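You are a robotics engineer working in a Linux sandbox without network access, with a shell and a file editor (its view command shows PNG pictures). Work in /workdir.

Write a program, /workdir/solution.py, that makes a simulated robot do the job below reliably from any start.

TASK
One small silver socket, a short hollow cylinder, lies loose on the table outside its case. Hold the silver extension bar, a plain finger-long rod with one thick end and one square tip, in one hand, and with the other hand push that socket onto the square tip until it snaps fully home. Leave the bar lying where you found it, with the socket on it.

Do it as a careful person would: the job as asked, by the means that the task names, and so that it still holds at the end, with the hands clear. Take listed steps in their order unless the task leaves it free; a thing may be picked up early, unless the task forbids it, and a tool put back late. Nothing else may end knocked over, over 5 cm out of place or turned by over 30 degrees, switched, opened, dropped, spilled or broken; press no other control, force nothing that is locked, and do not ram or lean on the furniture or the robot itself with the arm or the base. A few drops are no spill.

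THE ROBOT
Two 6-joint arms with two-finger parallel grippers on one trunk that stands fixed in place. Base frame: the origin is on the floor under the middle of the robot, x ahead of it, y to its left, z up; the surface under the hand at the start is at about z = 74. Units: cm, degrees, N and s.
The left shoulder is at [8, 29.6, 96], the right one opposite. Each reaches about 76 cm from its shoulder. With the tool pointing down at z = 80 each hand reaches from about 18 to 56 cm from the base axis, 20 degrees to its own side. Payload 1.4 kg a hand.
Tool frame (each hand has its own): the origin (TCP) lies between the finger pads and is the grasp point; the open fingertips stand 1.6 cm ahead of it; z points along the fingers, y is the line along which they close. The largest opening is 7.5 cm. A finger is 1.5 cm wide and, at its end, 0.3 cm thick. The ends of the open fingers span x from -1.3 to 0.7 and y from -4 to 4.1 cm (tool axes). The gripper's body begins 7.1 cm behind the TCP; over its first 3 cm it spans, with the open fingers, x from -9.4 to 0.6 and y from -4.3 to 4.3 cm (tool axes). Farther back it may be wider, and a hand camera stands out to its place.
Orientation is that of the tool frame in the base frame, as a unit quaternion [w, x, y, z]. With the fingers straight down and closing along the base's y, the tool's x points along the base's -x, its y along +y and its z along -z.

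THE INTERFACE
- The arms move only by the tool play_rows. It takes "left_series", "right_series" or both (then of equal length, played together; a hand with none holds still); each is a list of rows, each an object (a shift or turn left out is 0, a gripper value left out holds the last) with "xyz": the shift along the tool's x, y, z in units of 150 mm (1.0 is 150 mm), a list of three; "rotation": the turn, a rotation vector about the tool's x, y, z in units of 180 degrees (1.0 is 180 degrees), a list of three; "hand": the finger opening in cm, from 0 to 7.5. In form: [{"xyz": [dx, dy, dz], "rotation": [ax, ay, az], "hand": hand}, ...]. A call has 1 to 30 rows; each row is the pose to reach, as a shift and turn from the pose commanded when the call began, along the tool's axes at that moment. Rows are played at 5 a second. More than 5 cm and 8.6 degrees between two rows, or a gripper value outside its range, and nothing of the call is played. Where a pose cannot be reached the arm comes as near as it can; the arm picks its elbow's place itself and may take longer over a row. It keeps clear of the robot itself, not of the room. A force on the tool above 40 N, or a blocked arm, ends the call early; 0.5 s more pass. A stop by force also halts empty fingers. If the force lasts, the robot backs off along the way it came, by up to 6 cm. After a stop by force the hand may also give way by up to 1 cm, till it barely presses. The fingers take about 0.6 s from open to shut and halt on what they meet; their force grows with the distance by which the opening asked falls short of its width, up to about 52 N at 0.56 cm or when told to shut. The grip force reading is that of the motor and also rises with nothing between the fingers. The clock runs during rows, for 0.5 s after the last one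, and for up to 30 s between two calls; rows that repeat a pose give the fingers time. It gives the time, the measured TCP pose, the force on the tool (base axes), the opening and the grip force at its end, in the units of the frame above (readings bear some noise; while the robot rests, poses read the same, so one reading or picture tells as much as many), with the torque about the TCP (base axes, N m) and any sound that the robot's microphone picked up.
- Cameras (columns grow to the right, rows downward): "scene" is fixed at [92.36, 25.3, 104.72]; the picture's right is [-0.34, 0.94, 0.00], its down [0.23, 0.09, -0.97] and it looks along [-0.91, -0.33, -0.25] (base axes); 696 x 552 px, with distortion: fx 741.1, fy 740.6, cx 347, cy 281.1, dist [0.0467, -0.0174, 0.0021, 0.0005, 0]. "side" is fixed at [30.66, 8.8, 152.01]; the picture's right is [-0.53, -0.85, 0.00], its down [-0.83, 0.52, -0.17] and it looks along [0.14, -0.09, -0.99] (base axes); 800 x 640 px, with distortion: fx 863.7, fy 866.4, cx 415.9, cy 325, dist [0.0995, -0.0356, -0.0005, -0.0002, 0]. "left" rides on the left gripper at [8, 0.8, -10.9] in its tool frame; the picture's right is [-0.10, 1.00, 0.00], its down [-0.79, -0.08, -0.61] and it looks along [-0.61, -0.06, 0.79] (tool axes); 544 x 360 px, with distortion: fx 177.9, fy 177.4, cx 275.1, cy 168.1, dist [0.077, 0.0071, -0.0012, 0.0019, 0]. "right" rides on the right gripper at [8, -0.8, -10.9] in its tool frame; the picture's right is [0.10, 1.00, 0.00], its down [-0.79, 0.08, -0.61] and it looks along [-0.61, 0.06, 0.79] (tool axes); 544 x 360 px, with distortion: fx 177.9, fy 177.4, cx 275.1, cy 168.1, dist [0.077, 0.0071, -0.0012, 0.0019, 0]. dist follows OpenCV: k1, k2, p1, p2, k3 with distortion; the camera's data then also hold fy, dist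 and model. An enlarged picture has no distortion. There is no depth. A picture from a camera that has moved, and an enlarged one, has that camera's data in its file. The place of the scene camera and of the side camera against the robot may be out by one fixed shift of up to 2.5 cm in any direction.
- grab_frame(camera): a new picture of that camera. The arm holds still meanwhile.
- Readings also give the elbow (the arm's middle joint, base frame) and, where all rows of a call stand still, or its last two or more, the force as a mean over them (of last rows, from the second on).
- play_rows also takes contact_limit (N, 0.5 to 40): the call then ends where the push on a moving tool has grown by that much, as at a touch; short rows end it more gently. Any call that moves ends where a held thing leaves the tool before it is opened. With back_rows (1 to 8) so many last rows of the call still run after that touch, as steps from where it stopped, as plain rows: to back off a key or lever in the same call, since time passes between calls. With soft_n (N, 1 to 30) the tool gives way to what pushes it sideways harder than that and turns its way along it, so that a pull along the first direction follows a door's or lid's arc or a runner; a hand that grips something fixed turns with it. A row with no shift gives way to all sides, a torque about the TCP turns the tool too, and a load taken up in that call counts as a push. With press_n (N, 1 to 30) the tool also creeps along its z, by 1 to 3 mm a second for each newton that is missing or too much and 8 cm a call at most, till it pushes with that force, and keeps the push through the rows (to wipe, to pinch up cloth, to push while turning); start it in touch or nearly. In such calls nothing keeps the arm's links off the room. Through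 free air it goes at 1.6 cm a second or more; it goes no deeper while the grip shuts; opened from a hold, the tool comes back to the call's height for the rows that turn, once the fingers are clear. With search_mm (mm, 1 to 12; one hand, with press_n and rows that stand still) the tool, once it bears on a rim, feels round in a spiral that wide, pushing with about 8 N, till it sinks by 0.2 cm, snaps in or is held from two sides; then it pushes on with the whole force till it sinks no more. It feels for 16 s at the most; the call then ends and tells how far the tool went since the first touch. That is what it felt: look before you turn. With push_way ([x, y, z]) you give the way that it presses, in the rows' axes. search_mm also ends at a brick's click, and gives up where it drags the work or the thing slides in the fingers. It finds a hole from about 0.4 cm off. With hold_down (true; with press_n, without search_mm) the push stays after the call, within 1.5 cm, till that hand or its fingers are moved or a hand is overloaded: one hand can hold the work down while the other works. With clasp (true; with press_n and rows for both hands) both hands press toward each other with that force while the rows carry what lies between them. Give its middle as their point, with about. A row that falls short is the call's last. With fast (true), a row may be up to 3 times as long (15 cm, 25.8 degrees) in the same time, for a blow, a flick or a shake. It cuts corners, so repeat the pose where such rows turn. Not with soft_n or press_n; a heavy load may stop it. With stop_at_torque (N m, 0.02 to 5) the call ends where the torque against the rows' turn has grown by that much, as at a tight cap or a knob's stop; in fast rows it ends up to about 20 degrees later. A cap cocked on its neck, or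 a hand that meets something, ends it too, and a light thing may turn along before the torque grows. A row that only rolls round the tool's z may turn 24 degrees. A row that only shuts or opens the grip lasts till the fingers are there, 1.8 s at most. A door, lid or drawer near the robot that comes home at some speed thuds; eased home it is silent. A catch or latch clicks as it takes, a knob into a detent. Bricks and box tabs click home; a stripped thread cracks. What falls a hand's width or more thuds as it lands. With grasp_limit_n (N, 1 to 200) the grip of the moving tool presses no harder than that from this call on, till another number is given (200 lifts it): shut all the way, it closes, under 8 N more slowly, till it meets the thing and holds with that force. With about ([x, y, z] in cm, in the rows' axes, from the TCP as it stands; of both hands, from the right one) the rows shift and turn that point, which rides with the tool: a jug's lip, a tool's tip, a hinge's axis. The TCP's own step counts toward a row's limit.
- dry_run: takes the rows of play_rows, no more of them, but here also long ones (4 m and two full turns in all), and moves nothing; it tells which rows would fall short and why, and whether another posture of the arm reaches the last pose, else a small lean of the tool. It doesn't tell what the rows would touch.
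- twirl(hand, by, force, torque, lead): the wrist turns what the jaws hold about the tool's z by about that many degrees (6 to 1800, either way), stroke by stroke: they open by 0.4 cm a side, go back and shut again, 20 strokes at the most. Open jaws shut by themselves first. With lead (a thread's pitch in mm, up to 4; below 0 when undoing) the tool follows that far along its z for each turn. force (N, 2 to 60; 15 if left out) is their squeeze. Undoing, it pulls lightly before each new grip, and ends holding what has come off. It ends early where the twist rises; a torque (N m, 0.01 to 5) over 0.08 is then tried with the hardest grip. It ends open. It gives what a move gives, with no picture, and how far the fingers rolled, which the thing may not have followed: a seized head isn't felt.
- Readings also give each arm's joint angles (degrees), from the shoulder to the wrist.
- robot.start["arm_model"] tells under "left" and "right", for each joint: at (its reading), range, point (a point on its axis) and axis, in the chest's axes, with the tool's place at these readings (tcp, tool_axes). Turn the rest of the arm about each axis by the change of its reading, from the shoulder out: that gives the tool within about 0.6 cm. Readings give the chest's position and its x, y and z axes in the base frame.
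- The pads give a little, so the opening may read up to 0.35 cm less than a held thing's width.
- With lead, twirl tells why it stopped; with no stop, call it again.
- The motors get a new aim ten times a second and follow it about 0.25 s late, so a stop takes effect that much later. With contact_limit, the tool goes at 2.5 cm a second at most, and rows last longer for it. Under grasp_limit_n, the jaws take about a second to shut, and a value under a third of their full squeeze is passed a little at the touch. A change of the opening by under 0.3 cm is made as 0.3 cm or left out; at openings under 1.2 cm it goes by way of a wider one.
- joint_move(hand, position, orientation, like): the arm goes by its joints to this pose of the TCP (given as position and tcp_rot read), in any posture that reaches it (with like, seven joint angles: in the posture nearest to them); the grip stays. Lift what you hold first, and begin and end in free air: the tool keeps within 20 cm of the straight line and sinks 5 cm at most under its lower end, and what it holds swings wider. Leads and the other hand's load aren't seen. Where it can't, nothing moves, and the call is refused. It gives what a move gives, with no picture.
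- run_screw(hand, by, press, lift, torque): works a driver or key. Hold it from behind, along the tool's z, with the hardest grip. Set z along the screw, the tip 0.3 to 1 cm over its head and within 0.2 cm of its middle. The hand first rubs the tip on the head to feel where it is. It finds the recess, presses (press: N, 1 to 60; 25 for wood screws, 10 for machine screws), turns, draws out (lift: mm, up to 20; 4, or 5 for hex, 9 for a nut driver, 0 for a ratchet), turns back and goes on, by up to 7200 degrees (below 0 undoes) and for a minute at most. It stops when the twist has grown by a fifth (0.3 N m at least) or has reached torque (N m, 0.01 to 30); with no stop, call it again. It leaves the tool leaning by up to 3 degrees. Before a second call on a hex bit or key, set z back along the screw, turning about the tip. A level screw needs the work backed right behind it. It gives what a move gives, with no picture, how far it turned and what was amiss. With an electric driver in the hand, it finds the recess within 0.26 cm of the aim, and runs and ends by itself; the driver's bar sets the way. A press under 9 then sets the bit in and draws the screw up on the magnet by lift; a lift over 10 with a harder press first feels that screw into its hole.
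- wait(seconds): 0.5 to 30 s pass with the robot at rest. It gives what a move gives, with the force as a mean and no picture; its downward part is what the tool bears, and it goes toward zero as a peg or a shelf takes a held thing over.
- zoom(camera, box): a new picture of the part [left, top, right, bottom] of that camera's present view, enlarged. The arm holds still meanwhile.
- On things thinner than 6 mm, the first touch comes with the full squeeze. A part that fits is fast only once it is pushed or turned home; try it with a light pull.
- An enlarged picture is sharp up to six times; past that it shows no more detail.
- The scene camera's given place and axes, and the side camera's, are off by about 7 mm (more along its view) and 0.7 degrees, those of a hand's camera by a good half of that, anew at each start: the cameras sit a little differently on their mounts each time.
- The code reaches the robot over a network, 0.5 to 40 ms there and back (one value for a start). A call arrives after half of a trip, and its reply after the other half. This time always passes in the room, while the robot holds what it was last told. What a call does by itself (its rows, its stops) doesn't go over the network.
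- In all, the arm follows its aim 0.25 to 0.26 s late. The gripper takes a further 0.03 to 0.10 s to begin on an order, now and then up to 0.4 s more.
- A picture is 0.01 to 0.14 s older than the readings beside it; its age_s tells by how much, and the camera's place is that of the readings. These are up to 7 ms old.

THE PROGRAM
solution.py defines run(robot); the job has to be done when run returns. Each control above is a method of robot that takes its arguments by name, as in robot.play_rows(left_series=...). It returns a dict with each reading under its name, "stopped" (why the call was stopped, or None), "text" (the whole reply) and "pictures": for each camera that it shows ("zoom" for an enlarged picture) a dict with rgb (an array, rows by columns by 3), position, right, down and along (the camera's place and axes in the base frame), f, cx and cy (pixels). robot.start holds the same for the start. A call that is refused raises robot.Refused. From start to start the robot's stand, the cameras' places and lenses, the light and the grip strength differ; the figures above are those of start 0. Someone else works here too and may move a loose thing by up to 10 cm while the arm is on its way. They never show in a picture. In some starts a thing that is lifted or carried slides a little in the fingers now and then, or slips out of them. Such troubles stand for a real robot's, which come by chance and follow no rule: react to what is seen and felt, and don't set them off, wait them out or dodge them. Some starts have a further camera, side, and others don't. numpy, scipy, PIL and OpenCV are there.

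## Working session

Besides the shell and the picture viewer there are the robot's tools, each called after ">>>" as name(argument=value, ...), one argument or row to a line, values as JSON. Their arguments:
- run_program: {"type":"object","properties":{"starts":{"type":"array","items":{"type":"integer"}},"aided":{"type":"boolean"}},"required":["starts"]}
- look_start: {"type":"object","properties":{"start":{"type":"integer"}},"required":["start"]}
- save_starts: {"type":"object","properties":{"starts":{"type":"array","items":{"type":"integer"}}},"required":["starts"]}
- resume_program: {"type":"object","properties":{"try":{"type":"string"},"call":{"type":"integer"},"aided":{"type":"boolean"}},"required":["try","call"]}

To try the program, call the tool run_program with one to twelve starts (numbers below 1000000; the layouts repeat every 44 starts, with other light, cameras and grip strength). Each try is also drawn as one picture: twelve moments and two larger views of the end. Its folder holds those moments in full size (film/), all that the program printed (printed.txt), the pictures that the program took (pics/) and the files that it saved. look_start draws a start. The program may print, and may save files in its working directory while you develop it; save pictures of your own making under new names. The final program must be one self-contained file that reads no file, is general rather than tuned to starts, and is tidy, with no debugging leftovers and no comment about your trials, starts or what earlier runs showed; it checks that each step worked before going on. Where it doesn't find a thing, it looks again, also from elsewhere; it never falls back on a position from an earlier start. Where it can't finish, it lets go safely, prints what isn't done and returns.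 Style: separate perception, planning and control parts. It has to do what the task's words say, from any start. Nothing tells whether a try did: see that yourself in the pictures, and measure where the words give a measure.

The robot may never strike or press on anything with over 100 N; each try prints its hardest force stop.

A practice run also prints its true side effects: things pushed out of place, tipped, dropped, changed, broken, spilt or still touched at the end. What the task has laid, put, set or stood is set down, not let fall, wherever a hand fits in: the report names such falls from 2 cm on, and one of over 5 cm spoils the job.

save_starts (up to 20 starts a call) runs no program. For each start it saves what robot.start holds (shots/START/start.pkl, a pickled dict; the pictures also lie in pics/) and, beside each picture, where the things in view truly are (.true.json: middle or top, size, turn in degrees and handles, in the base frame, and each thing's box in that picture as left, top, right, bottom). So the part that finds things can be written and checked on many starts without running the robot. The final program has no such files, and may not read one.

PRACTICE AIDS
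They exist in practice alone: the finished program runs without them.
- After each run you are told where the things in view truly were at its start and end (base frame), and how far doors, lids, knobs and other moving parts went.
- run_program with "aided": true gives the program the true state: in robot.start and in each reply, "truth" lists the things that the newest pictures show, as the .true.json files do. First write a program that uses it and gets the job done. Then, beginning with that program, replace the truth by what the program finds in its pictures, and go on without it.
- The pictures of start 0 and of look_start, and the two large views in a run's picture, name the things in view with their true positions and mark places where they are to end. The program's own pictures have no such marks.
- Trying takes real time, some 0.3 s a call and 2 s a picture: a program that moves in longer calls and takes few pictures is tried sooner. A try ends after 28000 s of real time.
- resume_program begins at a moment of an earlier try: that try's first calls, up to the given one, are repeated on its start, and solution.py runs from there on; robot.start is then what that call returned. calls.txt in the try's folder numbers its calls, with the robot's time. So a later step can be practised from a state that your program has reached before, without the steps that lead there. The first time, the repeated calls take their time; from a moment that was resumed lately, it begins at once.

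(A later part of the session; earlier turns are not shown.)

```bash
cd /workdir; cat > summ.py <<'E'
import json,glob,pickle,numpy as np,os
for s in range(48):
    if not os.path.exists(f'shots/{s}'): continue
    th={}
    for f in glob.glob(f'shots/{s}/pics/*.true.json'):
        for t in json.load(open(f))['things']: th.setdefault(t['name'],t)
    d=pickle.load(open(f'shots/{s}/start.pkl','rb'))
    print(s,list(d['pictures']),d['left_position'],d['right_position'],d['chest position'])
    for n,t in th.items():
        if 'hex key' in n: continue
        print('    ',n,t['centre'],t.get('size'),t.get('yaw'),t.get('tilt'),t.get('foot_top_z'))
E
python3 summ.py
```

```text
0 ['scene', 'right', 'left', 'side'] [39.64, 21.87, 92.13] [36.8, -14.13, 92.14] [-0.01, -0.0, 95.99]
     extension bar [48.0, 1.2, 74.7] [1.6, 1.7, 7.5] 0.0 92 [73.5, 76.0]
     10 mm socket [44.7, -5.0, 74.8] [1.6, 1.6, 2.5] -90.0 90 [74.0, 75.6]
     multimeter dial [58.6, 31.0, 77.9] None None None None
1 ['scene', 'right', 'left', 'side'] [33.64, 20.73, 98.22] [26.49, -6.22, 95.89] [-0.0, -0.0, 96.0]
     extension bar [53.0, 6.2, 74.7] [1.6, 1.7, 7.5] 0.0 92 [73.5, 76.0]
     10 mm socket [49.7, 0.0, 74.8] [1.6, 1.6, 2.5] -90.0 90 [74.0, 75.6]
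     multimeter dial [63.6, 36.0, 77.9] None None None None
     wall switch toggle [52.3, -31.4, 75.6] None None None None
     multimeter [65.0, 36.0, 75.7] [9.0, 17.8, 3.4] -90.0 0 [74.0, 77.4]
     wall switch [53.7, -32.1, 75.6] [10.4, 2.4, 3.2] -98.0 1 [74.0, 77.2]
2 ['scene', 'right', 'left', 'side'] [31.75, 9.72, 92.12] [35.85, -16.25, 94.9] [0.01, 0.0, 95.98]
     extension bar [53.0, -3.8, 74.7] [1.6, 1.7, 7.5] 0.0 92 [73.5, 76.0]
     10 mm socket [49.7, -10.0, 74.8] [1.6, 1.6, 2.5] -90.0 90 [74.0, 75.6]
     wall switch [53.7, -42.1, 75.6] [10.4, 2.4, 3.2] -98.0 1 [74.0, 77.2]
3 ['scene', 'right', 'left', 'side'] [34.65, 19.24, 94.62] [29.88, -14.84, 98.04] [-0.0, 0.01, 96.01]
     extension bar [53.0, 1.2, 74.7] [1.6, 1.7, 7.5] 0.0 92 [73.5, 76.0]
     10 mm socket [49.7, -5.0, 74.8] [1.6, 1.6, 2.5] -90.0 90 [74.0, 75.6]
     multimeter dial [63.6, 31.0, 77.9] None None None None
     multimeter [65.0, 31.0, 75.7] [9.0, 17.8, 3.4] -90.0 0 [74.0, 77.4]
     wall switch [53.7, -37.1, 75.6] [10.4, 2.4, 3.2] -98.0 1 [74.0, 77.2]
     red test probe [54.1, -38.8, 77.3] [9.0, 1.4, 1.3] 155.0 1 [76.6, 78.0]
4 ['scene', 'right', 'left', 'side'] [31.11, 11.86, 95.16] [26.42, -7.85, 101.92] [-0.01, 0.01, 96.01]
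     extension bar [48.0, 1.2, 74.7] [1.6, 1.7, 7.5] 0.0 92 [73.5, 76.0]
     10 mm socket [44.7, -5.0, 74.8] [1.6, 1.6, 2.5] -90.0 90 [74.0, 75.6]
     multimeter dial [58.6, 31.0, 77.9] None None None None
     multimeter [60.0, 31.0, 75.7] [9.0, 17.8, 3.4] -90.0 0 [74.0, 77.4]
5 ['scene', 'right', 'left', 'side'] [32.82, 21.95, 99.92] [37.34, -12.28, 92.08] [0.01, -0.01, 95.99]
     extension bar [53.0, 6.2, 74.7] [1.6, 1.7, 7.5] 0.0 92 [73.5, 76.0]
     10 mm socket [49.7, 0.0, 74.8] [1.6, 1.6, 2.5] -90.0 90 [74.0, 75.6]
     wall switch [53.7, -32.1, 75.6] [10.4, 2.4, 3.2] -98.0 1 [74.0, 77.2]
     red test probe [54.1, -33.8, 77.3] [9.0, 1.4, 1.3] 155.0 1 [76.6, 78.0]
     red test lead [57.0, -33.7, 76.5] None None None None
     black test lead [56.4, -33.3, 74.7] None None None None
     spare lead with a bare end [60.6, -31.9, 76.7] None None None None
     black lead plug [61.9, -31.1, 74.4] [2.6, 1.0, 2.9] 80.0 87 [73.8, 75.1]
6 ['scene', 'right', 'left', 'side'] [31.74, 9.89, 97.41] [29.57, -15.18, 101.87] [0.0, 0.01, 96.0]
     extension bar [53.0, -3.8, 74.7] [1.6, 1.7, 7.5] 0.0 92 [73.5, 76.0]
     10 mm socket [49.7, -10.0, 74.8] [1.6, 1.6, 2.5] -90.0 90 [74.0, 75.6]
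     multimeter dial [63.6, 26.0, 77.9] None None None None
     multimeter [65.0, 26.0, 75.7] [9.0, 17.8, 3.4] -90.0 0 [74.0, 77.4]
7 ['scene', 'right', 'left', 'side'] [36.15, 16.17, 92.09] [31.7, -10.46, 98.32] [0.01, -0.01, 96.01]
     extension bar [53.0, 1.2, 74.7] [1.6, 1.7, 7.5] 0.0 92 [73.5, 76.0]
     10 mm socket [49.7, -5.0, 74.8] [1.6, 1.6, 2.5] -90.0 90 [74.0, 75.6]
     multimeter dial [63.6, 31.0, 77.9] None None None None
     multimeter [65.0, 31.0, 75.7] [9.0, 17.8, 3.4] -90.0 0 [74.0, 77.4]
8 ['scene', 'right', 'left', 'side'] [30.19, 14.12, 100.85] [31.77, -9.93, 95.33] [-0.01, -0.0, 96.0]
     extension bar [48.0, 1.2, 74.7] [1.6, 1.7, 7.5] 0.0 92 [73.5, 76.0]
     10 mm socket [44.7, -5.0, 74.8] [1.6, 1.6, 2.5] -90.0 90 [74.0, 75.6]
     wall switch [48.7, -37.1, 75.6] [10.4, 2.4, 3.2] -98.0 1 [74.0, 77.2]
9 ['scene', 'right', 'left', 'side'] [29.76, 15.08, 98.75] [26.26, -7.04, 99.1] [0.01, -0.01, 96.0]
     extension bar [53.0, 6.2, 74.7] [1.6, 1.7, 7.5] 0.0 92 [73.5, 76.0]
     10 mm socket [49.7, 0.0, 74.8] [1.6, 1.6, 2.5] -90.0 90 [74.0, 75.6]
     wall switch [53.7, -32.1, 75.6] [10.4, 2.4, 3.2] -98.0 1 [74.0, 77.2]
     red test probe [54.1, -33.8, 77.3] [9.0, 1.4, 1.3] 155.0 1 [76.6, 78.0]
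10 ['scene', 'right', 'left', 'side'] [35.9, 16.53, 94.2] [38.01, -17.32, 92.12] [-0.01, 0.02, 96.0]
     extension bar [53.0, -3.8, 74.7] [1.6, 1.7, 7.5] 0.0 92 [73.5, 76.0]
     10 mm socket [49.7, -10.0, 74.8] [1.6, 1.6, 2.5] -90.0 90 [74.0, 75.6]
     wall switch toggle [52.3, -41.4, 75.6] None None None None
11 ['scene', 'right', 'left', 'side'] [30.16, 14.57, 100.36] [25.17, -10.56, 101.47] [-0.0, -0.0, 96.0]
     extension bar [53.0, 1.3, 74.7] [1.6, 1.7, 7.5] 0.0 92 [73.5, 76.0]
     10 mm socket [49.7, -5.0, 74.8] [1.6, 1.6, 2.5] -90.0 90 [74.0, 75.6]
     multimeter dial [63.6, 31.0, 77.9] None None None None
12 ['scene', 'right', 'left', 'side'] [37.03, 13.88, 92.18] [36.16, -15.48, 92.08] [-0.01, -0.02, 95.99]
     extension bar [48.0, 1.2, 74.7] [1.6, 1.7, 7.5] 0.0 92 [73.5, 76.0]
     10 mm socket [44.7, -5.0, 74.8] [1.6, 1.6, 2.5] -90.0 90 [74.0, 75.6]
     wall switch toggle [47.3, -36.4, 75.6] None None None None
13 ['scene', 'right', 'left', 'side'] [29.7, 15.01, 100.52] [32.11, -8.81, 92.19] [0.02, -0.0, 96.01]
     extension bar [53.0, 6.3, 74.7] [1.6, 1.7, 7.5] 0.0 92 [73.5, 76.0]
     10 mm socket [49.7, 0.0, 74.8] [1.6, 1.6, 2.5] -90.0 90 [74.0, 75.6]
     red test lead [57.0, -33.6, 76.5] None None None None
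     black test lead [56.4, -33.3, 74.7] None None None None
14 ['scene', 'right', 'left', 'side'] [31.69, 10.04, 95.98] [35.75, -16.58, 94.99] [0.01, -0.0, 96.01]
     extension bar [53.0, -3.8, 74.7] [1.6, 1.7, 7.5] 0.0 92 [73.5, 76.0]
     10 mm socket [49.7, -10.0, 74.8] [1.6, 1.6, 2.5] -90.0 90 [74.0, 75.6]
     wall switch [53.7, -42.1, 75.6] [10.4, 2.4, 3.2] -98.0 1 [74.0, 77.2]
15 ['scene', 'right', 'left', 'side'] [30.42, 13.7, 101.24] [31.79, -9.98, 96.48] [-0.01, -0.01, 95.97]
     extension bar [53.0, 1.2, 74.7] [1.6, 1.7, 7.5] 0.0 92 [73.5, 76.0]
     10 mm socket [49.7, -5.0, 74.8] [1.6, 1.6, 2.5] -90.0 90 [74.0, 75.6]
     wall switch [53.7, -37.1, 75.6] [10.4, 2.4, 3.2] -98.0 1 [74.0, 77.2]
     red test probe [54.1, -38.8, 77.3] [9.0, 1.4, 1.3] 155.0 1 [76.6, 78.0]
16 ['scene', 'right', 'left', 'side'] [36.86, 14.44, 92.15] [35.86, -16.35, 92.15] [-0.0, 0.01, 95.99]
     extension bar [48.0, 1.2, 74.7] [1.6, 1.7, 7.5] 0.0 92 [73.5, 76.0]
     10 mm socket [44.7, -5.0, 74.8] [1.6, 1.6, 2.5] -90.0 90 [74.0, 75.6]
     wall switch toggle [47.3, -36.4, 75.6] None None None None
17 ['scene', 'right', 'left', 'side'] [29.35, 15.83, 101.43] [26.24, -7.37, 101.43] [0.03, -0.01, 95.99]
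     extension bar [53.0, 6.2, 74.7] [1.6, 1.7, 7.5] 0.0 92 [73.5, 76.0]
     10 mm socket [49.7, 0.0, 74.8] [1.6, 1.6, 2.5] -90.0 90 [74.0, 75.6]
     wall switch toggle [52.3, -31.4, 75.6] None None None None
     wall switch [53.7, -32.1, 75.6] [10.4, 2.4, 3.2] -98.0 1 [74.0, 77.2]
     red test probe [54.1, -33.8, 77.3] [9.0, 1.4, 1.3] 155.0 1 [76.6, 78.0]
18 ['scene', 'right', 'left', 'side'] [30.21, 14.39, 101.56] [29.25, -16.06, 100.79] [-0.01, -0.01, 96.0]
     extension bar [53.0, -3.8, 74.7] [1.6, 1.7, 7.5] 0.0 92 [73.5, 76.0]
     10 mm socket [49.7, -10.0, 74.8] [1.6, 1.6, 2.5] -90.0 90 [74.0, 75.6]
     multimeter dial [63.6, 26.0, 77.9] None None None None
19 ['scene', 'right', 'left', 'side'] [35.76, 16.88, 92.09] [37.41, -12.34, 92.13] [-0.01, -0.0, 95.99]
     extension bar [53.0, 1.2, 74.7] [1.6, 1.7, 7.5] 0.0 92 [73.5, 76.0]
     10 mm socket [49.7, -5.0, 74.8] [1.6, 1.6, 2.5] -90.0 90 [74.0, 75.6]
     wall switch toggle [52.3, -36.4, 75.6] None None None None
20 ['scene', 'right', 'left', 'side'] [35.0, 18.52, 95.54] [36.89, -14.03, 92.15] [0.0, 0.02, 96.0]
     extension bar [48.0, 1.2, 74.7] [1.6, 1.7, 7.5] 0.0 92 [73.5, 76.0]
     10 mm socket [44.7, -5.0, 74.8] [1.6, 1.6, 2.5] -90.0 90 [74.0, 75.6]
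     wall switch toggle [47.3, -36.4, 75.6] None None None None
21 ['scene', 'right', 'left', 'side'] [28.41, 17.78, 100.29] [32.85, -6.16, 92.06] [0.02, -0.0, 96.02]
     extension bar [53.0, 6.2, 74.7] [1.6, 1.7, 7.5] 0.0 92 [73.5, 76.0]
     10 mm socket [49.7, 0.0, 74.8] [1.6, 1.6, 2.5] -90.0 90 [74.0, 75.6]
     wall switch [53.7, -32.1, 75.6] [10.4, 2.4, 3.2] -98.0 1 [74.0, 77.2]
     red test probe [54.1, -33.8, 77.3] [9.0, 1.4, 1.3] 155.0 1 [76.6, 78.0]
     red test lead [57.0, -33.7, 76.5] None None None None
     black test lead [56.4, -33.3, 74.7] None None None None
22 ['scene', 'right', 'left', 'side'] [32.17, 8.63, 92.19] [28.51, -17.42, 99.32] [0.0, -0.01, 95.99]
     extension bar [53.0, -3.8, 74.7] [1.6, 1.7, 7.5] 0.0 92 [73.5, 76.0]
     10 mm socket [49.7, -10.0, 74.8] [1.6, 1.6, 2.5] -90.0 90 [74.0, 75.6]
     multimeter dial [63.6, 26.0, 77.9] None None None None
     multimeter [65.0, 26.0, 75.7] [9.0, 17.8, 3.4] -90.0 0 [74.0, 77.4]
     wall switch [53.7, -42.1, 75.6] [10.4, 2.4, 3.2] -98.0 1 [74.0, 77.2]
     red test probe [54.1, -43.8, 77.3] [9.0, 1.4, 1.3] 155.0 1 [76.6, 78.0]
23 ['scene', 'right', 'left', 'side'] [36.28, 15.68, 92.14] [36.44, -14.68, 92.11] [-0.0, 0.0, 96.01]
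     extension bar [53.0, 1.2, 74.7] [1.6, 1.7, 7.5] 0.0 92 [73.5, 76.0]
     10 mm socket [49.7, -5.0, 74.8] [1.6, 1.6, 2.5] -90.0 90 [74.0, 75.6]
     wall switch toggle [52.3, -36.4, 75.6] None None None None
24 ['scene', 'right', 'left', 'side'] [30.68, 13.36, 100.54] [36.35, -15.21, 92.11] [0.0, -0.01, 96.01]
     extension bar [48.0, 1.2, 74.7] [1.6, 1.7, 7.5] 0.0 92 [73.5, 76.0]
     10 mm socket [44.7, -5.0, 74.8] [1.6, 1.6, 2.5] -90.0 90 [74.0, 75.6]
     wall switch [48.7, -37.1, 75.6] [10.4, 2.4, 3.2] -98.0 1 [74.0, 77.2]
     red test probe [49.1, -38.8, 77.3] [9.0, 1.4, 1.3] 155.0 1 [76.6, 78.0]
     red test lead [52.0, -38.7, 76.5] None None None None
     black test lead [51.4, -38.3, 74.7] None None None None
     spare lead with a bare end [55.6, -36.9, 76.7] None None None None
     black lead plug [56.9, -36.1, 74.4] [2.6, 1.0, 2.9] 80.0 87 [73.8, 75.1]
25 ['scene', 'right', 'left', 'side'] [34.42, 18.95, 92.01] [31.96, -9.45, 92.16] [-0.01, -0.01, 96.0]
     extension bar [53.0, 6.3, 74.7] [1.6, 1.7, 7.5] 0.0 92 [73.5, 76.0]
     10 mm socket [49.7, 0.0, 74.8] [1.6, 1.6, 2.5] -90.0 90 [74.0, 75.6]
     wall switch toggle [52.3, -31.4, 75.6] None None None None
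     wall switch [53.7, -32.1, 75.6] [10.4, 2.4, 3.2] -98.0 1 [74.0, 77.2]
26 ['scene', 'right', 'left', 'side'] [26.41, 7.18, 99.17] [29.97, -14.59, 97.3] [-0.01, 0.01, 96.01]
     extension bar [53.0, -3.8, 74.7] [1.6, 1.7, 7.5] 0.0 92 [73.5, 76.0]
     10 mm socket [49.7, -10.0, 74.8] [1.6, 1.6, 2.5] -90.0 90 [74.0, 75.6]
     wall switch toggle [52.3, -41.4, 75.6] None None None None
27 ['scene', 'right', 'left', 'side'] [30.05, 14.78, 99.04] [30.73, -13.12, 97.51] [0.01, 0.01, 96.0]
     extension bar [53.0, 1.2, 74.7] [1.6, 1.7, 7.5] 0.0 92 [73.5, 76.0]
     10 mm socket [49.7, -5.0, 74.8] [1.6, 1.6, 2.5] -90.0 90 [74.0, 75.6]
     wall switch [53.7, -37.1, 75.6] [10.4, 2.4, 3.2] -98.0 1 [74.0, 77.2]
     red test probe [54.1, -38.8, 77.3] [9.0, 1.4, 1.3] 155.0 1 [76.6, 78.0]
     red test lead [57.0, -38.7, 76.5] None None None None
     black test lead [56.4, -38.3, 74.7] None None None None
     spare lead with a bare end [60.6, -36.9, 76.7] None None None None
     multimeter dial [63.6, 31.0, 77.9] None None None None
     red lead plug [55.6, -42.2, 74.4] [2.6, 1.0, 2.9] 146.0 88 [73.8, 75.1]
28 ['scene', 'right', 'left', 'side'] [30.74, 13.3, 100.75] [25.52, -9.61, 101.42] [0.01, 0.0, 95.99]
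     extension bar [48.0, 1.3, 74.7] [1.6, 1.7, 7.5] 0.0 92 [73.5, 76.0]
     10 mm socket [44.7, -5.0, 74.8] [1.6, 1.6, 2.5] -90.0 90 [74.0, 75.6]
     multimeter dial [58.6, 31.0, 77.9] None None None None
     multimeter [60.0, 31.0, 75.7] [9.0, 17.8, 3.4] -90.0 0 [74.0, 77.4]
29 ['scene', 'right', 'left', 'side'] [33.38, 21.25, 99.27] [36.74, -14.35, 92.11] [-0.02, 0.0, 96.01]
     extension bar [53.0, 6.2, 74.7] [1.6, 1.7, 7.5] 0.0 92 [73.5, 76.0]
     10 mm socket [49.7, 0.0, 74.8] [1.6, 1.6, 2.5] -90.0 90 [74.0, 75.6]
     wall switch [53.7, -32.1, 75.6] [10.4, 2.4, 3.2] -98.0 1 [74.0, 77.2]
     red test probe [54.1, -33.8, 77.3] [9.0, 1.4, 1.3] 155.0 1 [76.6, 78.0]
     red test lead [57.0, -33.7, 76.5] None None None None
30 ['scene', 'right', 'left', 'side'] [31.62, 10.84, 98.37] [33.96, -20.09, 94.45] [-0.0, 0.02, 96.0]
     extension bar [53.0, -3.8, 74.7] [1.6, 1.7, 7.5] 0.0 92 [73.5, 76.0]
     10 mm socket [49.7, -10.0, 74.8] [1.6, 1.6, 2.5] -90.0 90 [74.0, 75.6]
     wall switch [53.7, -42.1, 75.6] [10.4, 2.4, 3.2] -98.0 1 [74.0, 77.2]
     red test probe [54.1, -43.8, 77.3] [9.0, 1.4, 1.3] 155.0 1 [76.6, 78.0]
     red test lead [57.0, -43.7, 76.5] None None None None
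     black test lead [56.4, -43.3, 74.7] None None None None
     spare lead with a bare end [60.6, -41.9, 76.7] None None None None
     red lead plug [55.6, -47.2, 74.4] [2.6, 1.0, 2.9] 146.0 88 [73.8, 75.1]
     multimeter dial [63.6, 26.0, 77.9] None None None None
     black test probe [64.6, -40.2, 74.7] [8.0, 1.3, 1.2] 71.0 2 [73.9, 75.4]
31 ['scene', 'right', 'left', 'side'] [34.37, 19.68, 94.34] [31.74, -10.5, 94.22] [-0.01, -0.0, 96.01]
     extension bar [53.0, 1.2, 74.7] [1.6, 1.7, 7.5] 0.0 92 [73.5, 76.0]
     10 mm socket [49.7, -5.0, 74.8] [1.6, 1.6, 2.5] -90.0 90 [74.0, 75.6]
     multimeter dial [63.6, 31.0, 77.9] None None None None
32 ['scene', 'right', 'left', 'side'] [28.96, 16.69, 100.9] [36.94, -13.8, 92.12] [0.0, 0.01, 95.99]
     extension bar [48.0, 1.2, 74.7] [1.6, 1.7, 7.5] 0.0 92 [73.5, 76.0]
     10 mm socket [44.7, -5.0, 74.8] [1.6, 1.6, 2.5] -90.0 90 [74.0, 75.6]
     wall switch toggle [47.3, -36.4, 75.6] None None None None
33 ['scene', 'right', 'left', 'side'] [35.25, 17.74, 94.46] [36.71, -14.17, 92.12] [0.02, 0.0, 95.99]
     extension bar [53.0, 6.2, 74.7] [1.6, 1.7, 7.5] 0.0 92 [73.5, 76.0]
     10 mm socket [49.7, 0.0, 74.8] [1.6, 1.6, 2.5] -90.0 90 [74.0, 75.6]
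     wall switch [53.7, -32.1, 75.6] [10.4, 2.4, 3.2] -98.0 1 [74.0, 77.2]
     red test probe [54.1, -33.8, 77.3] [9.0, 1.4, 1.3] 155.0 1 [76.6, 78.0]
34 ['scene', 'right', 'left', 'side'] [32.34, 7.77, 92.22] [30.96, -12.41, 96.22] [-0.01, 0.0, 96.0]
     extension bar [53.0, -3.8, 74.7] [1.6, 1.7, 7.5] 0.0 92 [73.5, 76.0]
     10 mm socket [49.7, -10.0, 74.8] [1.6, 1.6, 2.5] -90.0 90 [74.0, 75.6]
     multimeter dial [63.6, 26.0, 77.9] None None None None
     multimeter [65.0, 26.0, 75.7] [9.0, 17.8, 3.4] -90.0 0 [74.0, 77.4]
     wall switch toggle [52.3, -41.4, 75.6] None None None None
     wall switch [53.7, -42.1, 75.6] [10.4, 2.4, 3.2] -98.0 1 [74.0, 77.2]
     red test probe [54.1, -43.8, 77.3] [9.0, 1.4, 1.3] 155.0 1 [76.6, 78.0]
35 ['scene', 'right', 'left', 'side'] [36.44, 15.2, 92.17] [40.07, -19.3, 92.03] [0.01, 0.01, 96.0]
     extension bar [53.0, 1.2, 74.7] [1.6, 1.7, 7.5] 0.0 92 [73.5, 76.0]
     10 mm socket [49.7, -5.0, 74.8] [1.6, 1.6, 2.5] -90.0 90 [74.0, 75.6]
     wall switch toggle [52.3, -36.4, 75.6] None None None None
     wall switch [53.7, -37.1, 75.6] [10.4, 2.4, 3.2] -98.0 1 [74.0, 77.2]
     red test probe [54.1, -38.8, 77.3] [9.0, 1.4, 1.3] 155.0 1 [76.6, 78.0]
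36 ['scene', 'right', 'left', 'side'] [30.62, 13.51, 97.69] [31.18, -11.52, 96.6] [0.01, -0.0, 96.0]
     extension bar [48.0, 1.2, 74.7] [1.6, 1.7, 7.5] 0.0 92 [73.5, 76.0]
     10 mm socket [44.7, -5.0, 74.8] [1.6, 1.6, 2.5] -90.0 90 [74.0, 75.6]
     wall switch toggle [47.3, -36.4, 75.6] None None None None
37 ['scene', 'right', 'left', 'side'] [30.36, 13.95, 97.21] [31.2, -11.65, 97.23] [-0.01, -0.0, 95.99]
     extension bar [53.0, 6.2, 74.7] [1.6, 1.7, 7.5] 0.0 92 [73.5, 76.0]
     10 mm socket [49.7, 0.0, 74.8] [1.6, 1.6, 2.5] -90.0 90 [74.0, 75.6]
     wall switch toggle [52.3, -31.4, 75.6] None None None None
     wall switch [53.7, -32.1, 75.6] [10.4, 2.4, 3.2] -98.0 1 [74.0, 77.2]
     red test probe [54.1, -33.8, 77.3] [9.0, 1.4, 1.3] 155.0 1 [76.6, 78.0]
38 ['scene', 'right', 'left', 'side'] [32.16, 8.69, 92.2] [33.99, -20.25, 92.06] [0.01, -0.01, 96.01]
     extension bar [53.0, -3.8, 74.7] [1.6, 1.7, 7.5] 0.0 92 [73.5, 76.0]
     10 mm socket [49.7, -10.0, 74.8] [1.6, 1.6, 2.5] -90.0 90 [74.0, 75.6]
     wall switch [53.7, -42.1, 75.6] [10.4, 2.4, 3.2] -98.0 1 [74.0, 77.2]
     red test probe [54.1, -43.8, 77.3] [9.0, 1.4, 1.3] 155.0 1 [76.6, 78.0]
     red test lead [57.0, -43.7, 76.5] None None None None
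     black test lead [56.4, -43.3, 74.7] None None None None
     spare lead with a bare end [60.6, -41.9, 76.7] None None None None
     multimeter dial [63.6, 26.0, 77.9] None None None None
     red lead plug [55.6, -47.2, 74.4] [2.6, 1.0, 2.9] 146.0 88 [73.8, 75.1]
     black lead plug [61.9, -41.1, 74.4] [2.6, 1.0, 2.9] 80.0 87 [73.8, 75.1]
     black test probe [64.6, -40.2, 74.7] [8.0, 1.3, 1.2] 71.0 2 [73.9, 75.4]
39 ['scene', 'right', 'left', 'side'] [29.16, 16.4, 98.56] [31.3, -11.26, 99.11] [-0.03, 0.03, 95.99]
     extension bar [53.0, 1.2, 74.7] [1.6, 1.7, 7.5] 0.0 92 [73.5, 76.0]
     10 mm socket [49.7, -5.0, 74.8] [1.6, 1.6, 2.5] -90.0 90 [74.0, 75.6]
     wall switch [53.7, -37.1, 75.6] [10.4, 2.4, 3.2] -98.0 1 [74.0, 77.2]
40 ['scene', 'right', 'left', 'side'] [26.06, 7.98, 98.55] [35.84, -16.28, 92.1] [0.01, 0.01, 96.01]
     extension bar [53.0, -3.8, 74.7] [1.6, 1.7, 7.5] 0.0 92 [73.5, 76.0]
     10 mm socket [49.7, -10.0, 74.8] [1.6, 1.6, 2.5] -90.0 90 [74.0, 75.6]
     wall switch toggle [52.3, -41.4, 75.6] None None None None
     wall switch [53.7, -42.1, 75.6] [10.4, 2.4, 3.2] -98.0 1 [74.0, 77.2]
     red test probe [54.1, -43.8, 77.3] [9.0, 1.4, 1.3] 155.0 1 [76.6, 78.0]
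     red test lead [57.0, -43.7, 76.5] None None None None
     black test lead [56.4, -43.3, 74.7] None None None None
     spare lead with a bare end [60.6, -41.9, 76.7] None None None None
41 ['scene', 'right', 'left', 'side'] [36.44, 15.23, 92.16] [30.51, -13.56, 97.97] [0.0, 0.0, 96.01]
     extension bar [53.0, 1.2, 74.7] [1.6, 1.7, 7.5] 0.0 92 [73.5, 76.0]
     10 mm socket [49.7, -5.0, 74.8] [1.6, 1.6, 2.5] -90.0 90 [74.0, 75.6]
     multimeter dial [63.6, 31.0, 77.9] None None None None
     multimeter [65.0, 31.0, 75.7] [9.0, 17.8, 3.4] -90.0 0 [74.0, 77.4]
     wall switch toggle [52.3, -36.4, 75.6] None None None None
     wall switch [53.7, -37.1, 75.6] [10.4, 2.4, 3.2] -98.0 1 [74.0, 77.2]
42 ['scene', 'right', 'left', 'side'] [25.5, 9.29, 99.87] [30.5, -13.49, 97.06] [-0.02, -0.01, 96.01]
     extension bar [53.0, -3.8, 74.7] [1.6, 1.7, 7.5] 0.0 92 [73.5, 76.0]
     10 mm socket [49.7, -10.0, 74.8] [1.6, 1.6, 2.5] -90.0 90 [74.0, 75.6]
     wall switch [53.7, -42.1, 75.6] [10.4, 2.4, 3.2] -98.0 1 [74.0, 77.2]
     red test probe [54.1, -43.8, 77.3] [9.0, 1.4, 1.3] 155.0 1 [76.6, 78.0]
43 ['scene', 'right', 'left', 'side'] [31.33, 11.59, 96.41] [30.5, -13.35, 101.08] [-0.01, 0.01, 96.0]
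     extension bar [53.0, 1.2, 74.7] [1.6, 1.7, 7.5] 0.0 92 [73.5, 76.0]
     10 mm socket [49.7, -5.0, 74.8] [1.6, 1.6, 2.5] -90.0 90 [74.0, 75.6]
     wall switch [53.7, -37.1, 75.6] [10.4, 2.4, 3.2] -98.0 1 [74.0, 77.2]
     multimeter dial [63.6, 31.0, 77.9] None None None None
     red test probe [54.1, -38.8, 77.3] [9.0, 1.4, 1.3] 155.0 1 [76.6, 78.0]
44 ['scene', 'right', 'left', 'side'] [34.72, 18.61, 94.43] [26.15, -7.28, 98.62] [-0.01, 0.0, 95.99]
     extension bar [48.0, 1.2, 74.7] [1.6, 1.7, 7.5] 0.0 92 [73.5, 76.0]
     10 mm socket [44.7, -5.0, 74.8] [1.6, 1.6, 2.5] -90.0 90 [74.0, 75.6]
     multimeter dial [58.6, 31.0, 77.9] None None None None
     multimeter [60.0, 31.0, 75.7] [9.0, 17.8, 3.4] -90.0 0 [74.0, 77.4]
45 ['scene', 'right', 'left', 'side'] [37.79, 23.4, 91.87] [37.51, -11.93, 92.13] [-0.01, -0.01, 96.0]
     extension bar [53.0, 6.3, 74.7] [1.6, 1.7, 7.5] 0.0 92 [73.5, 76.0]
     10 mm socket [49.7, 0.0, 74.8] [1.6, 1.6, 2.5] -90.0 90 [74.0, 75.6]
     wall switch toggle [52.3, -31.4, 75.6] None None None None
     wall switch [53.7, -32.1, 75.6] [10.4, 2.4, 3.2] -98.0 1 [74.0, 77.2]
     red test probe [54.1, -33.7, 77.3] [9.0, 1.4, 1.3] 155.0 1 [76.6, 78.0]
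46 ['scene', 'right', 'left', 'side'] [31.0, 12.41, 94.54] [35.77, -16.43, 95.12] [-0.0, -0.01, 96.0]
     extension bar [53.0, -3.8, 74.7] [1.6, 1.7, 7.5] 0.0 92 [73.5, 76.0]
     10 mm socket [49.7, -10.0, 74.8] [1.6, 1.6, 2.5] -90.0 90 [74.0, 75.6]
     wall switch [53.7, -42.1, 75.6] [10.4, 2.4, 3.2] -98.0 1 [74.0, 77.2]
47 ['scene', 'right', 'left', 'side'] [28.86, 17.11, 99.08] [36.06, -16.04, 92.13] [0.01, -0.02, 96.01]
     extension bar [53.0, 1.2, 74.7] [1.6, 1.7, 7.5] 0.0 92 [73.5, 76.0]
     10 mm socket [49.7, -5.0, 74.8] [1.6, 1.6, 2.5] -90.0 90 [74.0, 75.6]
     wall switch [53.7, -37.1, 75.6] [10.4, 2.4, 3.2] -98.0 1 [74.0, 77.2]
```

```bash
cd /workdir; cat > mont.py <<'E'
import pickle,cv2,numpy as np,sys
def montage(ims,cols,w=None):
    h=max(i.shape[0] for i in ims); W=max(i.shape[1] for i in ims)
    rows=(len(ims)+cols-1)//cols
    M=np.zeros((rows*h,cols*W,3),np.uint8)
    for k,i in enumerate(ims): M[k//cols*h:k//cols*h+i.shape[0],k%cols*W:k%cols*W+i.shape[1]]=i
    return M
if __name__=='__main__':
  for cam in ['scene','side','left','right']:
    ims=[]
    for s in range(1,13):
        d=pickle.load(open(f'shots/{s}/start.pkl','rb'))
        im=d['pictures'][cam]['rgb'][:,:,::-1].copy()
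        im=cv2.resize(im,(480,int(480*im.shape[0]/im.shape[1])),interpolation=cv2.INTER_AREA)
        cv2.putText(im,str(s),(5,20),0,0.7,(0,255,0),2)
        ims.append(im)
    cv2.imwrite(f'/tmp/m_{cam}.png',montage(ims,4))
  for s in range(48):
    d=pickle.load(open(f'shots/{s}/start.pkl','rb'))
    print(s,[(c,p['position'].tolist(),p['f'],p['rgb'].shape[:2]) for c,p in d['pictures'].items() if c!='right'])
E
python3 mont.py
```

```text
0 [('scene', [92.36, 25.3, 104.72], 741.1, (552, 696)), ('left', [31.64, 22.61, 103.09], 177.9, (360, 544)), ('side', [30.66, 8.8, 152.01], 863.7, (640, 800))]
1 [('scene', [100.42, -3.46, 101.94], 741.1, (552, 696)), ('left', [25.6, 21.55, 109.12], 177.9, (360, 544)), ('side', [18.17, 2.36, 184.86], 863.7, (640, 800))]
2 [('scene', [100.52, -16.44, 99.28], 741.1, (552, 696)), ('left', [23.73, 10.6, 103.11], 177.9, (360, 544)), ('side', [22.44, -2.89, 149.01], 863.7, (640, 800))]
3 [('scene', [101.42, -2.6, 109.77], 741.1, (552, 696)), ('left', [26.48, 20.0, 105.5], 177.9, (360, 544)), ('side', [19.71, 15.98, 148.76], 863.7, (640, 800))]
4 [('scene', [94.8, -2.98, 108.68], 741.1, (552, 696)), ('left', [23.02, 12.91, 106.08], 177.9, (360, 544)), ('side', [-1.37, 2.28, 179.74], 863.7, (640, 800))]
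5 [('scene', [96.41, -14.89, 112.9], 741.1, (552, 696)), ('left', [24.8, 22.88, 110.8], 177.9, (360, 544)), ('side', [20.86, -4.93, 149.21], 863.7, (640, 800))]
6 [('scene', [99.25, 16.37, 101.2], 741.1, (552, 696)), ('left', [23.79, 10.72, 108.38], 177.9, (360, 544)), ('side', [42.84, -8.82, 152.2], 863.7, (640, 800))]
7 [('scene', [12.98, -49.35, 108.74], 741.1, (552, 696)), ('left', [27.97, 16.87, 102.97], 177.9, (360, 544)), ('side', [24.05, 2.24, 185.67], 863.7, (640, 800))]
8 [('scene', [95.5, 6.95, 105.58], 741.1, (552, 696)), ('left', [22.31, 14.94, 111.83], 177.9, (360, 544)), ('side', [7.86, 9.82, 182.47], 863.7, (640, 800))]
9 [('scene', [109.46, 67.14, 115.85], 741.1, (552, 696)), ('left', [21.82, 15.97, 109.69], 177.9, (360, 544)), ('side', [21.4, 7.11, 149.43], 863.7, (640, 800))]
10 [('scene', [101.89, -9.98, 100.31], 741.1, (552, 696)), ('left', [27.78, 17.23, 105.09], 177.9, (360, 544)), ('side', [32.46, 1.36, 152.21], 863.7, (640, 800))]
11 [('scene', [78.63, 50.16, 105.58], 741.1, (552, 696)), ('left', [22.16, 15.39, 111.27], 177.9, (360, 544)), ('side', [42.09, -5.29, 153.49], 863.7, (640, 800))]
12 [('scene', [87.52, -26.24, 111.86], 741.1, (552, 696)), ('left', [28.96, 14.62, 103.07], 177.9, (360, 544)), ('side', [18.34, 9.7, 148.39], 863.7, (640, 800))]
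13 [('scene', [95.01, 28.4, 105.72], 741.1, (552, 696)), ('left', [21.74, 15.97, 111.5], 177.9, (360, 544)), ('side', [24.19, 5.88, 149.65], 863.7, (640, 800))]
14 [('scene', [100.14, 8.33, 103.36], 741.1, (552, 696)), ('left', [23.64, 11.01, 106.93], 177.9, (360, 544)), ('side', [22.97, 6.84, 148.44], 863.7, (640, 800))]
15 [('scene', [14.61, -50.38, 108.97], 741.1, (552, 696)), ('left', [22.47, 14.57, 112.22], 177.9, (360, 544)), ('side', [18.13, -5.6, 147.16], 863.7, (640, 800))]
16 [('scene', [85.68, 31.47, 106.6], 741.1, (552, 696)), ('left', [28.72, 15.26, 103.05], 177.9, (360, 544)), ('side', [19.09, 10.96, 148.33], 863.7, (640, 800))]
17 [('scene', [15.62, -53.15, 101.66], 741.1, (552, 696)), ('left', [21.37, 16.86, 112.39], 177.9, (360, 544)), ('side', [13.58, 3.28, 184.78], 863.7, (640, 800))]
18 [('scene', [100.12, 6.75, 112.02], 741.1, (552, 696)), ('left', [22.25, 15.11, 112.51], 177.9, (360, 544)), ('side', [23.96, -6.54, 151.27], 863.7, (640, 800))]
19 [('scene', [96.73, -20.4, 104.14], 741.1, (552, 696)), ('left', [27.67, 17.57, 103.02], 177.9, (360, 544)), ('side', [26.79, 9.06, 150.07], 863.7, (640, 800))]
20 [('scene', [8.55, -51.96, 101.67], 741.1, (552, 696)), ('left', [26.88, 19.34, 106.4], 177.9, (360, 544)), ('side', [29.5, 0.89, 151.7], 863.7, (640, 800))]
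21 [('scene', [88.19, 43.88, 103.81], 741.1, (552, 696)), ('left', [20.23, 18.51, 111.15], 177.9, (360, 544)), ('side', [25.27, 11.64, 150.06], 863.7, (640, 800))]
22 [('scene', [76.67, -53.38, 105.46], 741.1, (552, 696)), ('left', [24.14, 9.49, 103.14], 177.9, (360, 544)), ('side', [18.72, 0.15, 148.01], 863.7, (640, 800))]
23 [('scene', [100.49, 2.48, 105.47], 741.1, (552, 696)), ('left', [28.13, 16.46, 103.05], 177.9, (360, 544)), ('side', [28.42, -5.19, 150.19], 863.7, (640, 800))]
24 [('scene', [82.57, -38.03, 105.46], 741.1, (552, 696)), ('left', [22.54, 14.27, 111.45], 177.9, (360, 544)), ('side', [28.31, -10.27, 150.67], 863.7, (640, 800))]
25 [('scene', [96.82, 14.63, 114.11], 741.1, (552, 696)), ('left', [26.45, 19.63, 103.05], 177.9, (360, 544)), ('side', [21.46, -8.9, 147.13], 863.7, (640, 800))]
26 [('scene', [73.91, 47.15, 104.65], 741.1, (552, 696)), ('left', [18.31, 8.2, 110.02], 177.9, (360, 544)), ('side', [41.53, 8.0, 151.32], 863.7, (640, 800))]
27 [('scene', [97.44, 19.9, 104.87], 741.1, (552, 696)), ('left', [21.92, 15.55, 109.96], 177.9, (360, 544)), ('side', [23.05, -2.97, 149.06], 863.7, (640, 800))]
28 [('scene', [96.1, -7.48, 100.13], 741.1, (552, 696)), ('left', [22.66, 13.97, 111.67], 177.9, (360, 544)), ('side', [14.48, -7.92, 147.27], 863.7, (640, 800))]
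29 [('scene', [97.89, 15.98, 114.99], 741.1, (552, 696)), ('left', [25.42, 21.96, 110.18], 177.9, (360, 544)), ('side', [24.5, 14.96, 150.24], 863.7, (640, 800))]
30 [('scene', [76.31, -51.51, 109.46], 741.1, (552, 696)), ('left', [23.51, 11.54, 109.3], 177.9, (360, 544)), ('side', [41.74, -18.48, 150.31], 863.7, (640, 800))]
31 [('scene', [91.6, 38.99, 102.8], 741.1, (552, 696)), ('left', [26.33, 20.32, 105.23], 177.9, (360, 544)), ('side', [23.0, 14.1, 149.4], 863.7, (640, 800))]
32 [('scene', [95.11, -8.79, 104.27], 741.1, (552, 696)), ('left', [20.94, 17.51, 111.85], 177.9, (360, 544)), ('side', [23.62, 5.15, 150.54], 863.7, (640, 800))]
33 [('scene', [84.66, -39.83, 104.56], 741.1, (552, 696)), ('left', [27.15, 18.54, 105.37], 177.9, (360, 544)), ('side', [31.22, -4.54, 151.16], 863.7, (640, 800))]
34 [('scene', [99.78, 7.21, 107.09], 741.1, (552, 696)), ('left', [24.34, 8.64, 103.13], 177.9, (360, 544)), ('side', [17.35, 1.65, 147.36], 863.7, (640, 800))]
35 [('scene', [97.3, -12.14, 113.82], 741.1, (552, 696)), ('left', [28.45, 15.97, 103.08], 177.9, (360, 544)), ('side', [28.37, -11.26, 150.18], 863.7, (640, 800))]
36 [('scene', [88.78, 30.17, 102.49], 741.1, (552, 696)), ('left', [22.58, 14.23, 108.59], 177.9, (360, 544)), ('side', [56.06, 15.26, 146.73], 863.7, (640, 800))]
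37 [('scene', [90.94, -32.55, 106.81], 741.1, (552, 696)), ('left', [22.36, 14.83, 108.13], 177.9, (360, 544)), ('side', [50.63, 17.58, 149.44], 863.7, (640, 800))]
38 [('scene', [86.18, -44.31, 106.79], 741.1, (552, 696)), ('left', [24.06, 9.62, 103.1], 177.9, (360, 544)), ('side', [19.4, -13.1, 147.52], 863.7, (640, 800))]
39 [('scene', [87.09, -33.12, 110.92], 741.1, (552, 696)), ('left', [21.14, 17.21, 109.49], 177.9, (360, 544)), ('side', [37.89, -10.2, 150.77], 863.7, (640, 800))]
40 [('scene', [94.0, 25.21, 100.45], 741.1, (552, 696)), ('left', [18.03, 8.91, 109.48], 177.9, (360, 544)), ('side', [14.76, 2.43, 183.91], 863.7, (640, 800))]
41 [('scene', [94.48, 29.49, 99.55], 741.1, (552, 696)), ('left', [28.38, 16.07, 103.06], 177.9, (360, 544)), ('side', [26.58, -8.19, 149.4], 863.7, (640, 800))]
42 [('scene', [97.01, -11.19, 114.09], 741.1, (552, 696)), ('left', [17.51, 10.17, 110.88], 177.9, (360, 544)), ('side', [22.54, -5.76, 150.65], 863.7, (640, 800))]
43 [('scene', [99.86, -11.82, 104.89], 741.1, (552, 696)), ('left', [23.26, 12.44, 107.32], 177.9, (360, 544)), ('side', [24.13, -6.25, 149.37], 863.7, (640, 800))]
44 [('scene', [87.33, 37.01, 107.24], 741.1, (552, 696)), ('left', [26.75, 19.41, 105.39], 177.9, (360, 544)), ('side', [31.07, 0.86, 152.68], 863.7, (640, 800))]
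45 [('scene', [98.19, 6.26, 112.79], 741.1, (552, 696)), ('left', [29.77, 24.26, 102.81], 177.9, (360, 544)), ('side', [32.35, 2.59, 151.04], 863.7, (640, 800))]
46 [('scene', [102.09, -5.19, 99.32], 741.1, (552, 696)), ('left', [22.88, 13.22, 105.49], 177.9, (360, 544)), ('side', [61.58, 8.1, 147.7], 863.7, (640, 800))]
47 [('scene', [100.23, -19.54, 104.33], 741.1, (552, 696)), ('left', [20.77, 17.94, 109.97], 177.9, (360, 544)), ('side', [27.91, 3.93, 153.03], 863.7, (640, 800))]
```

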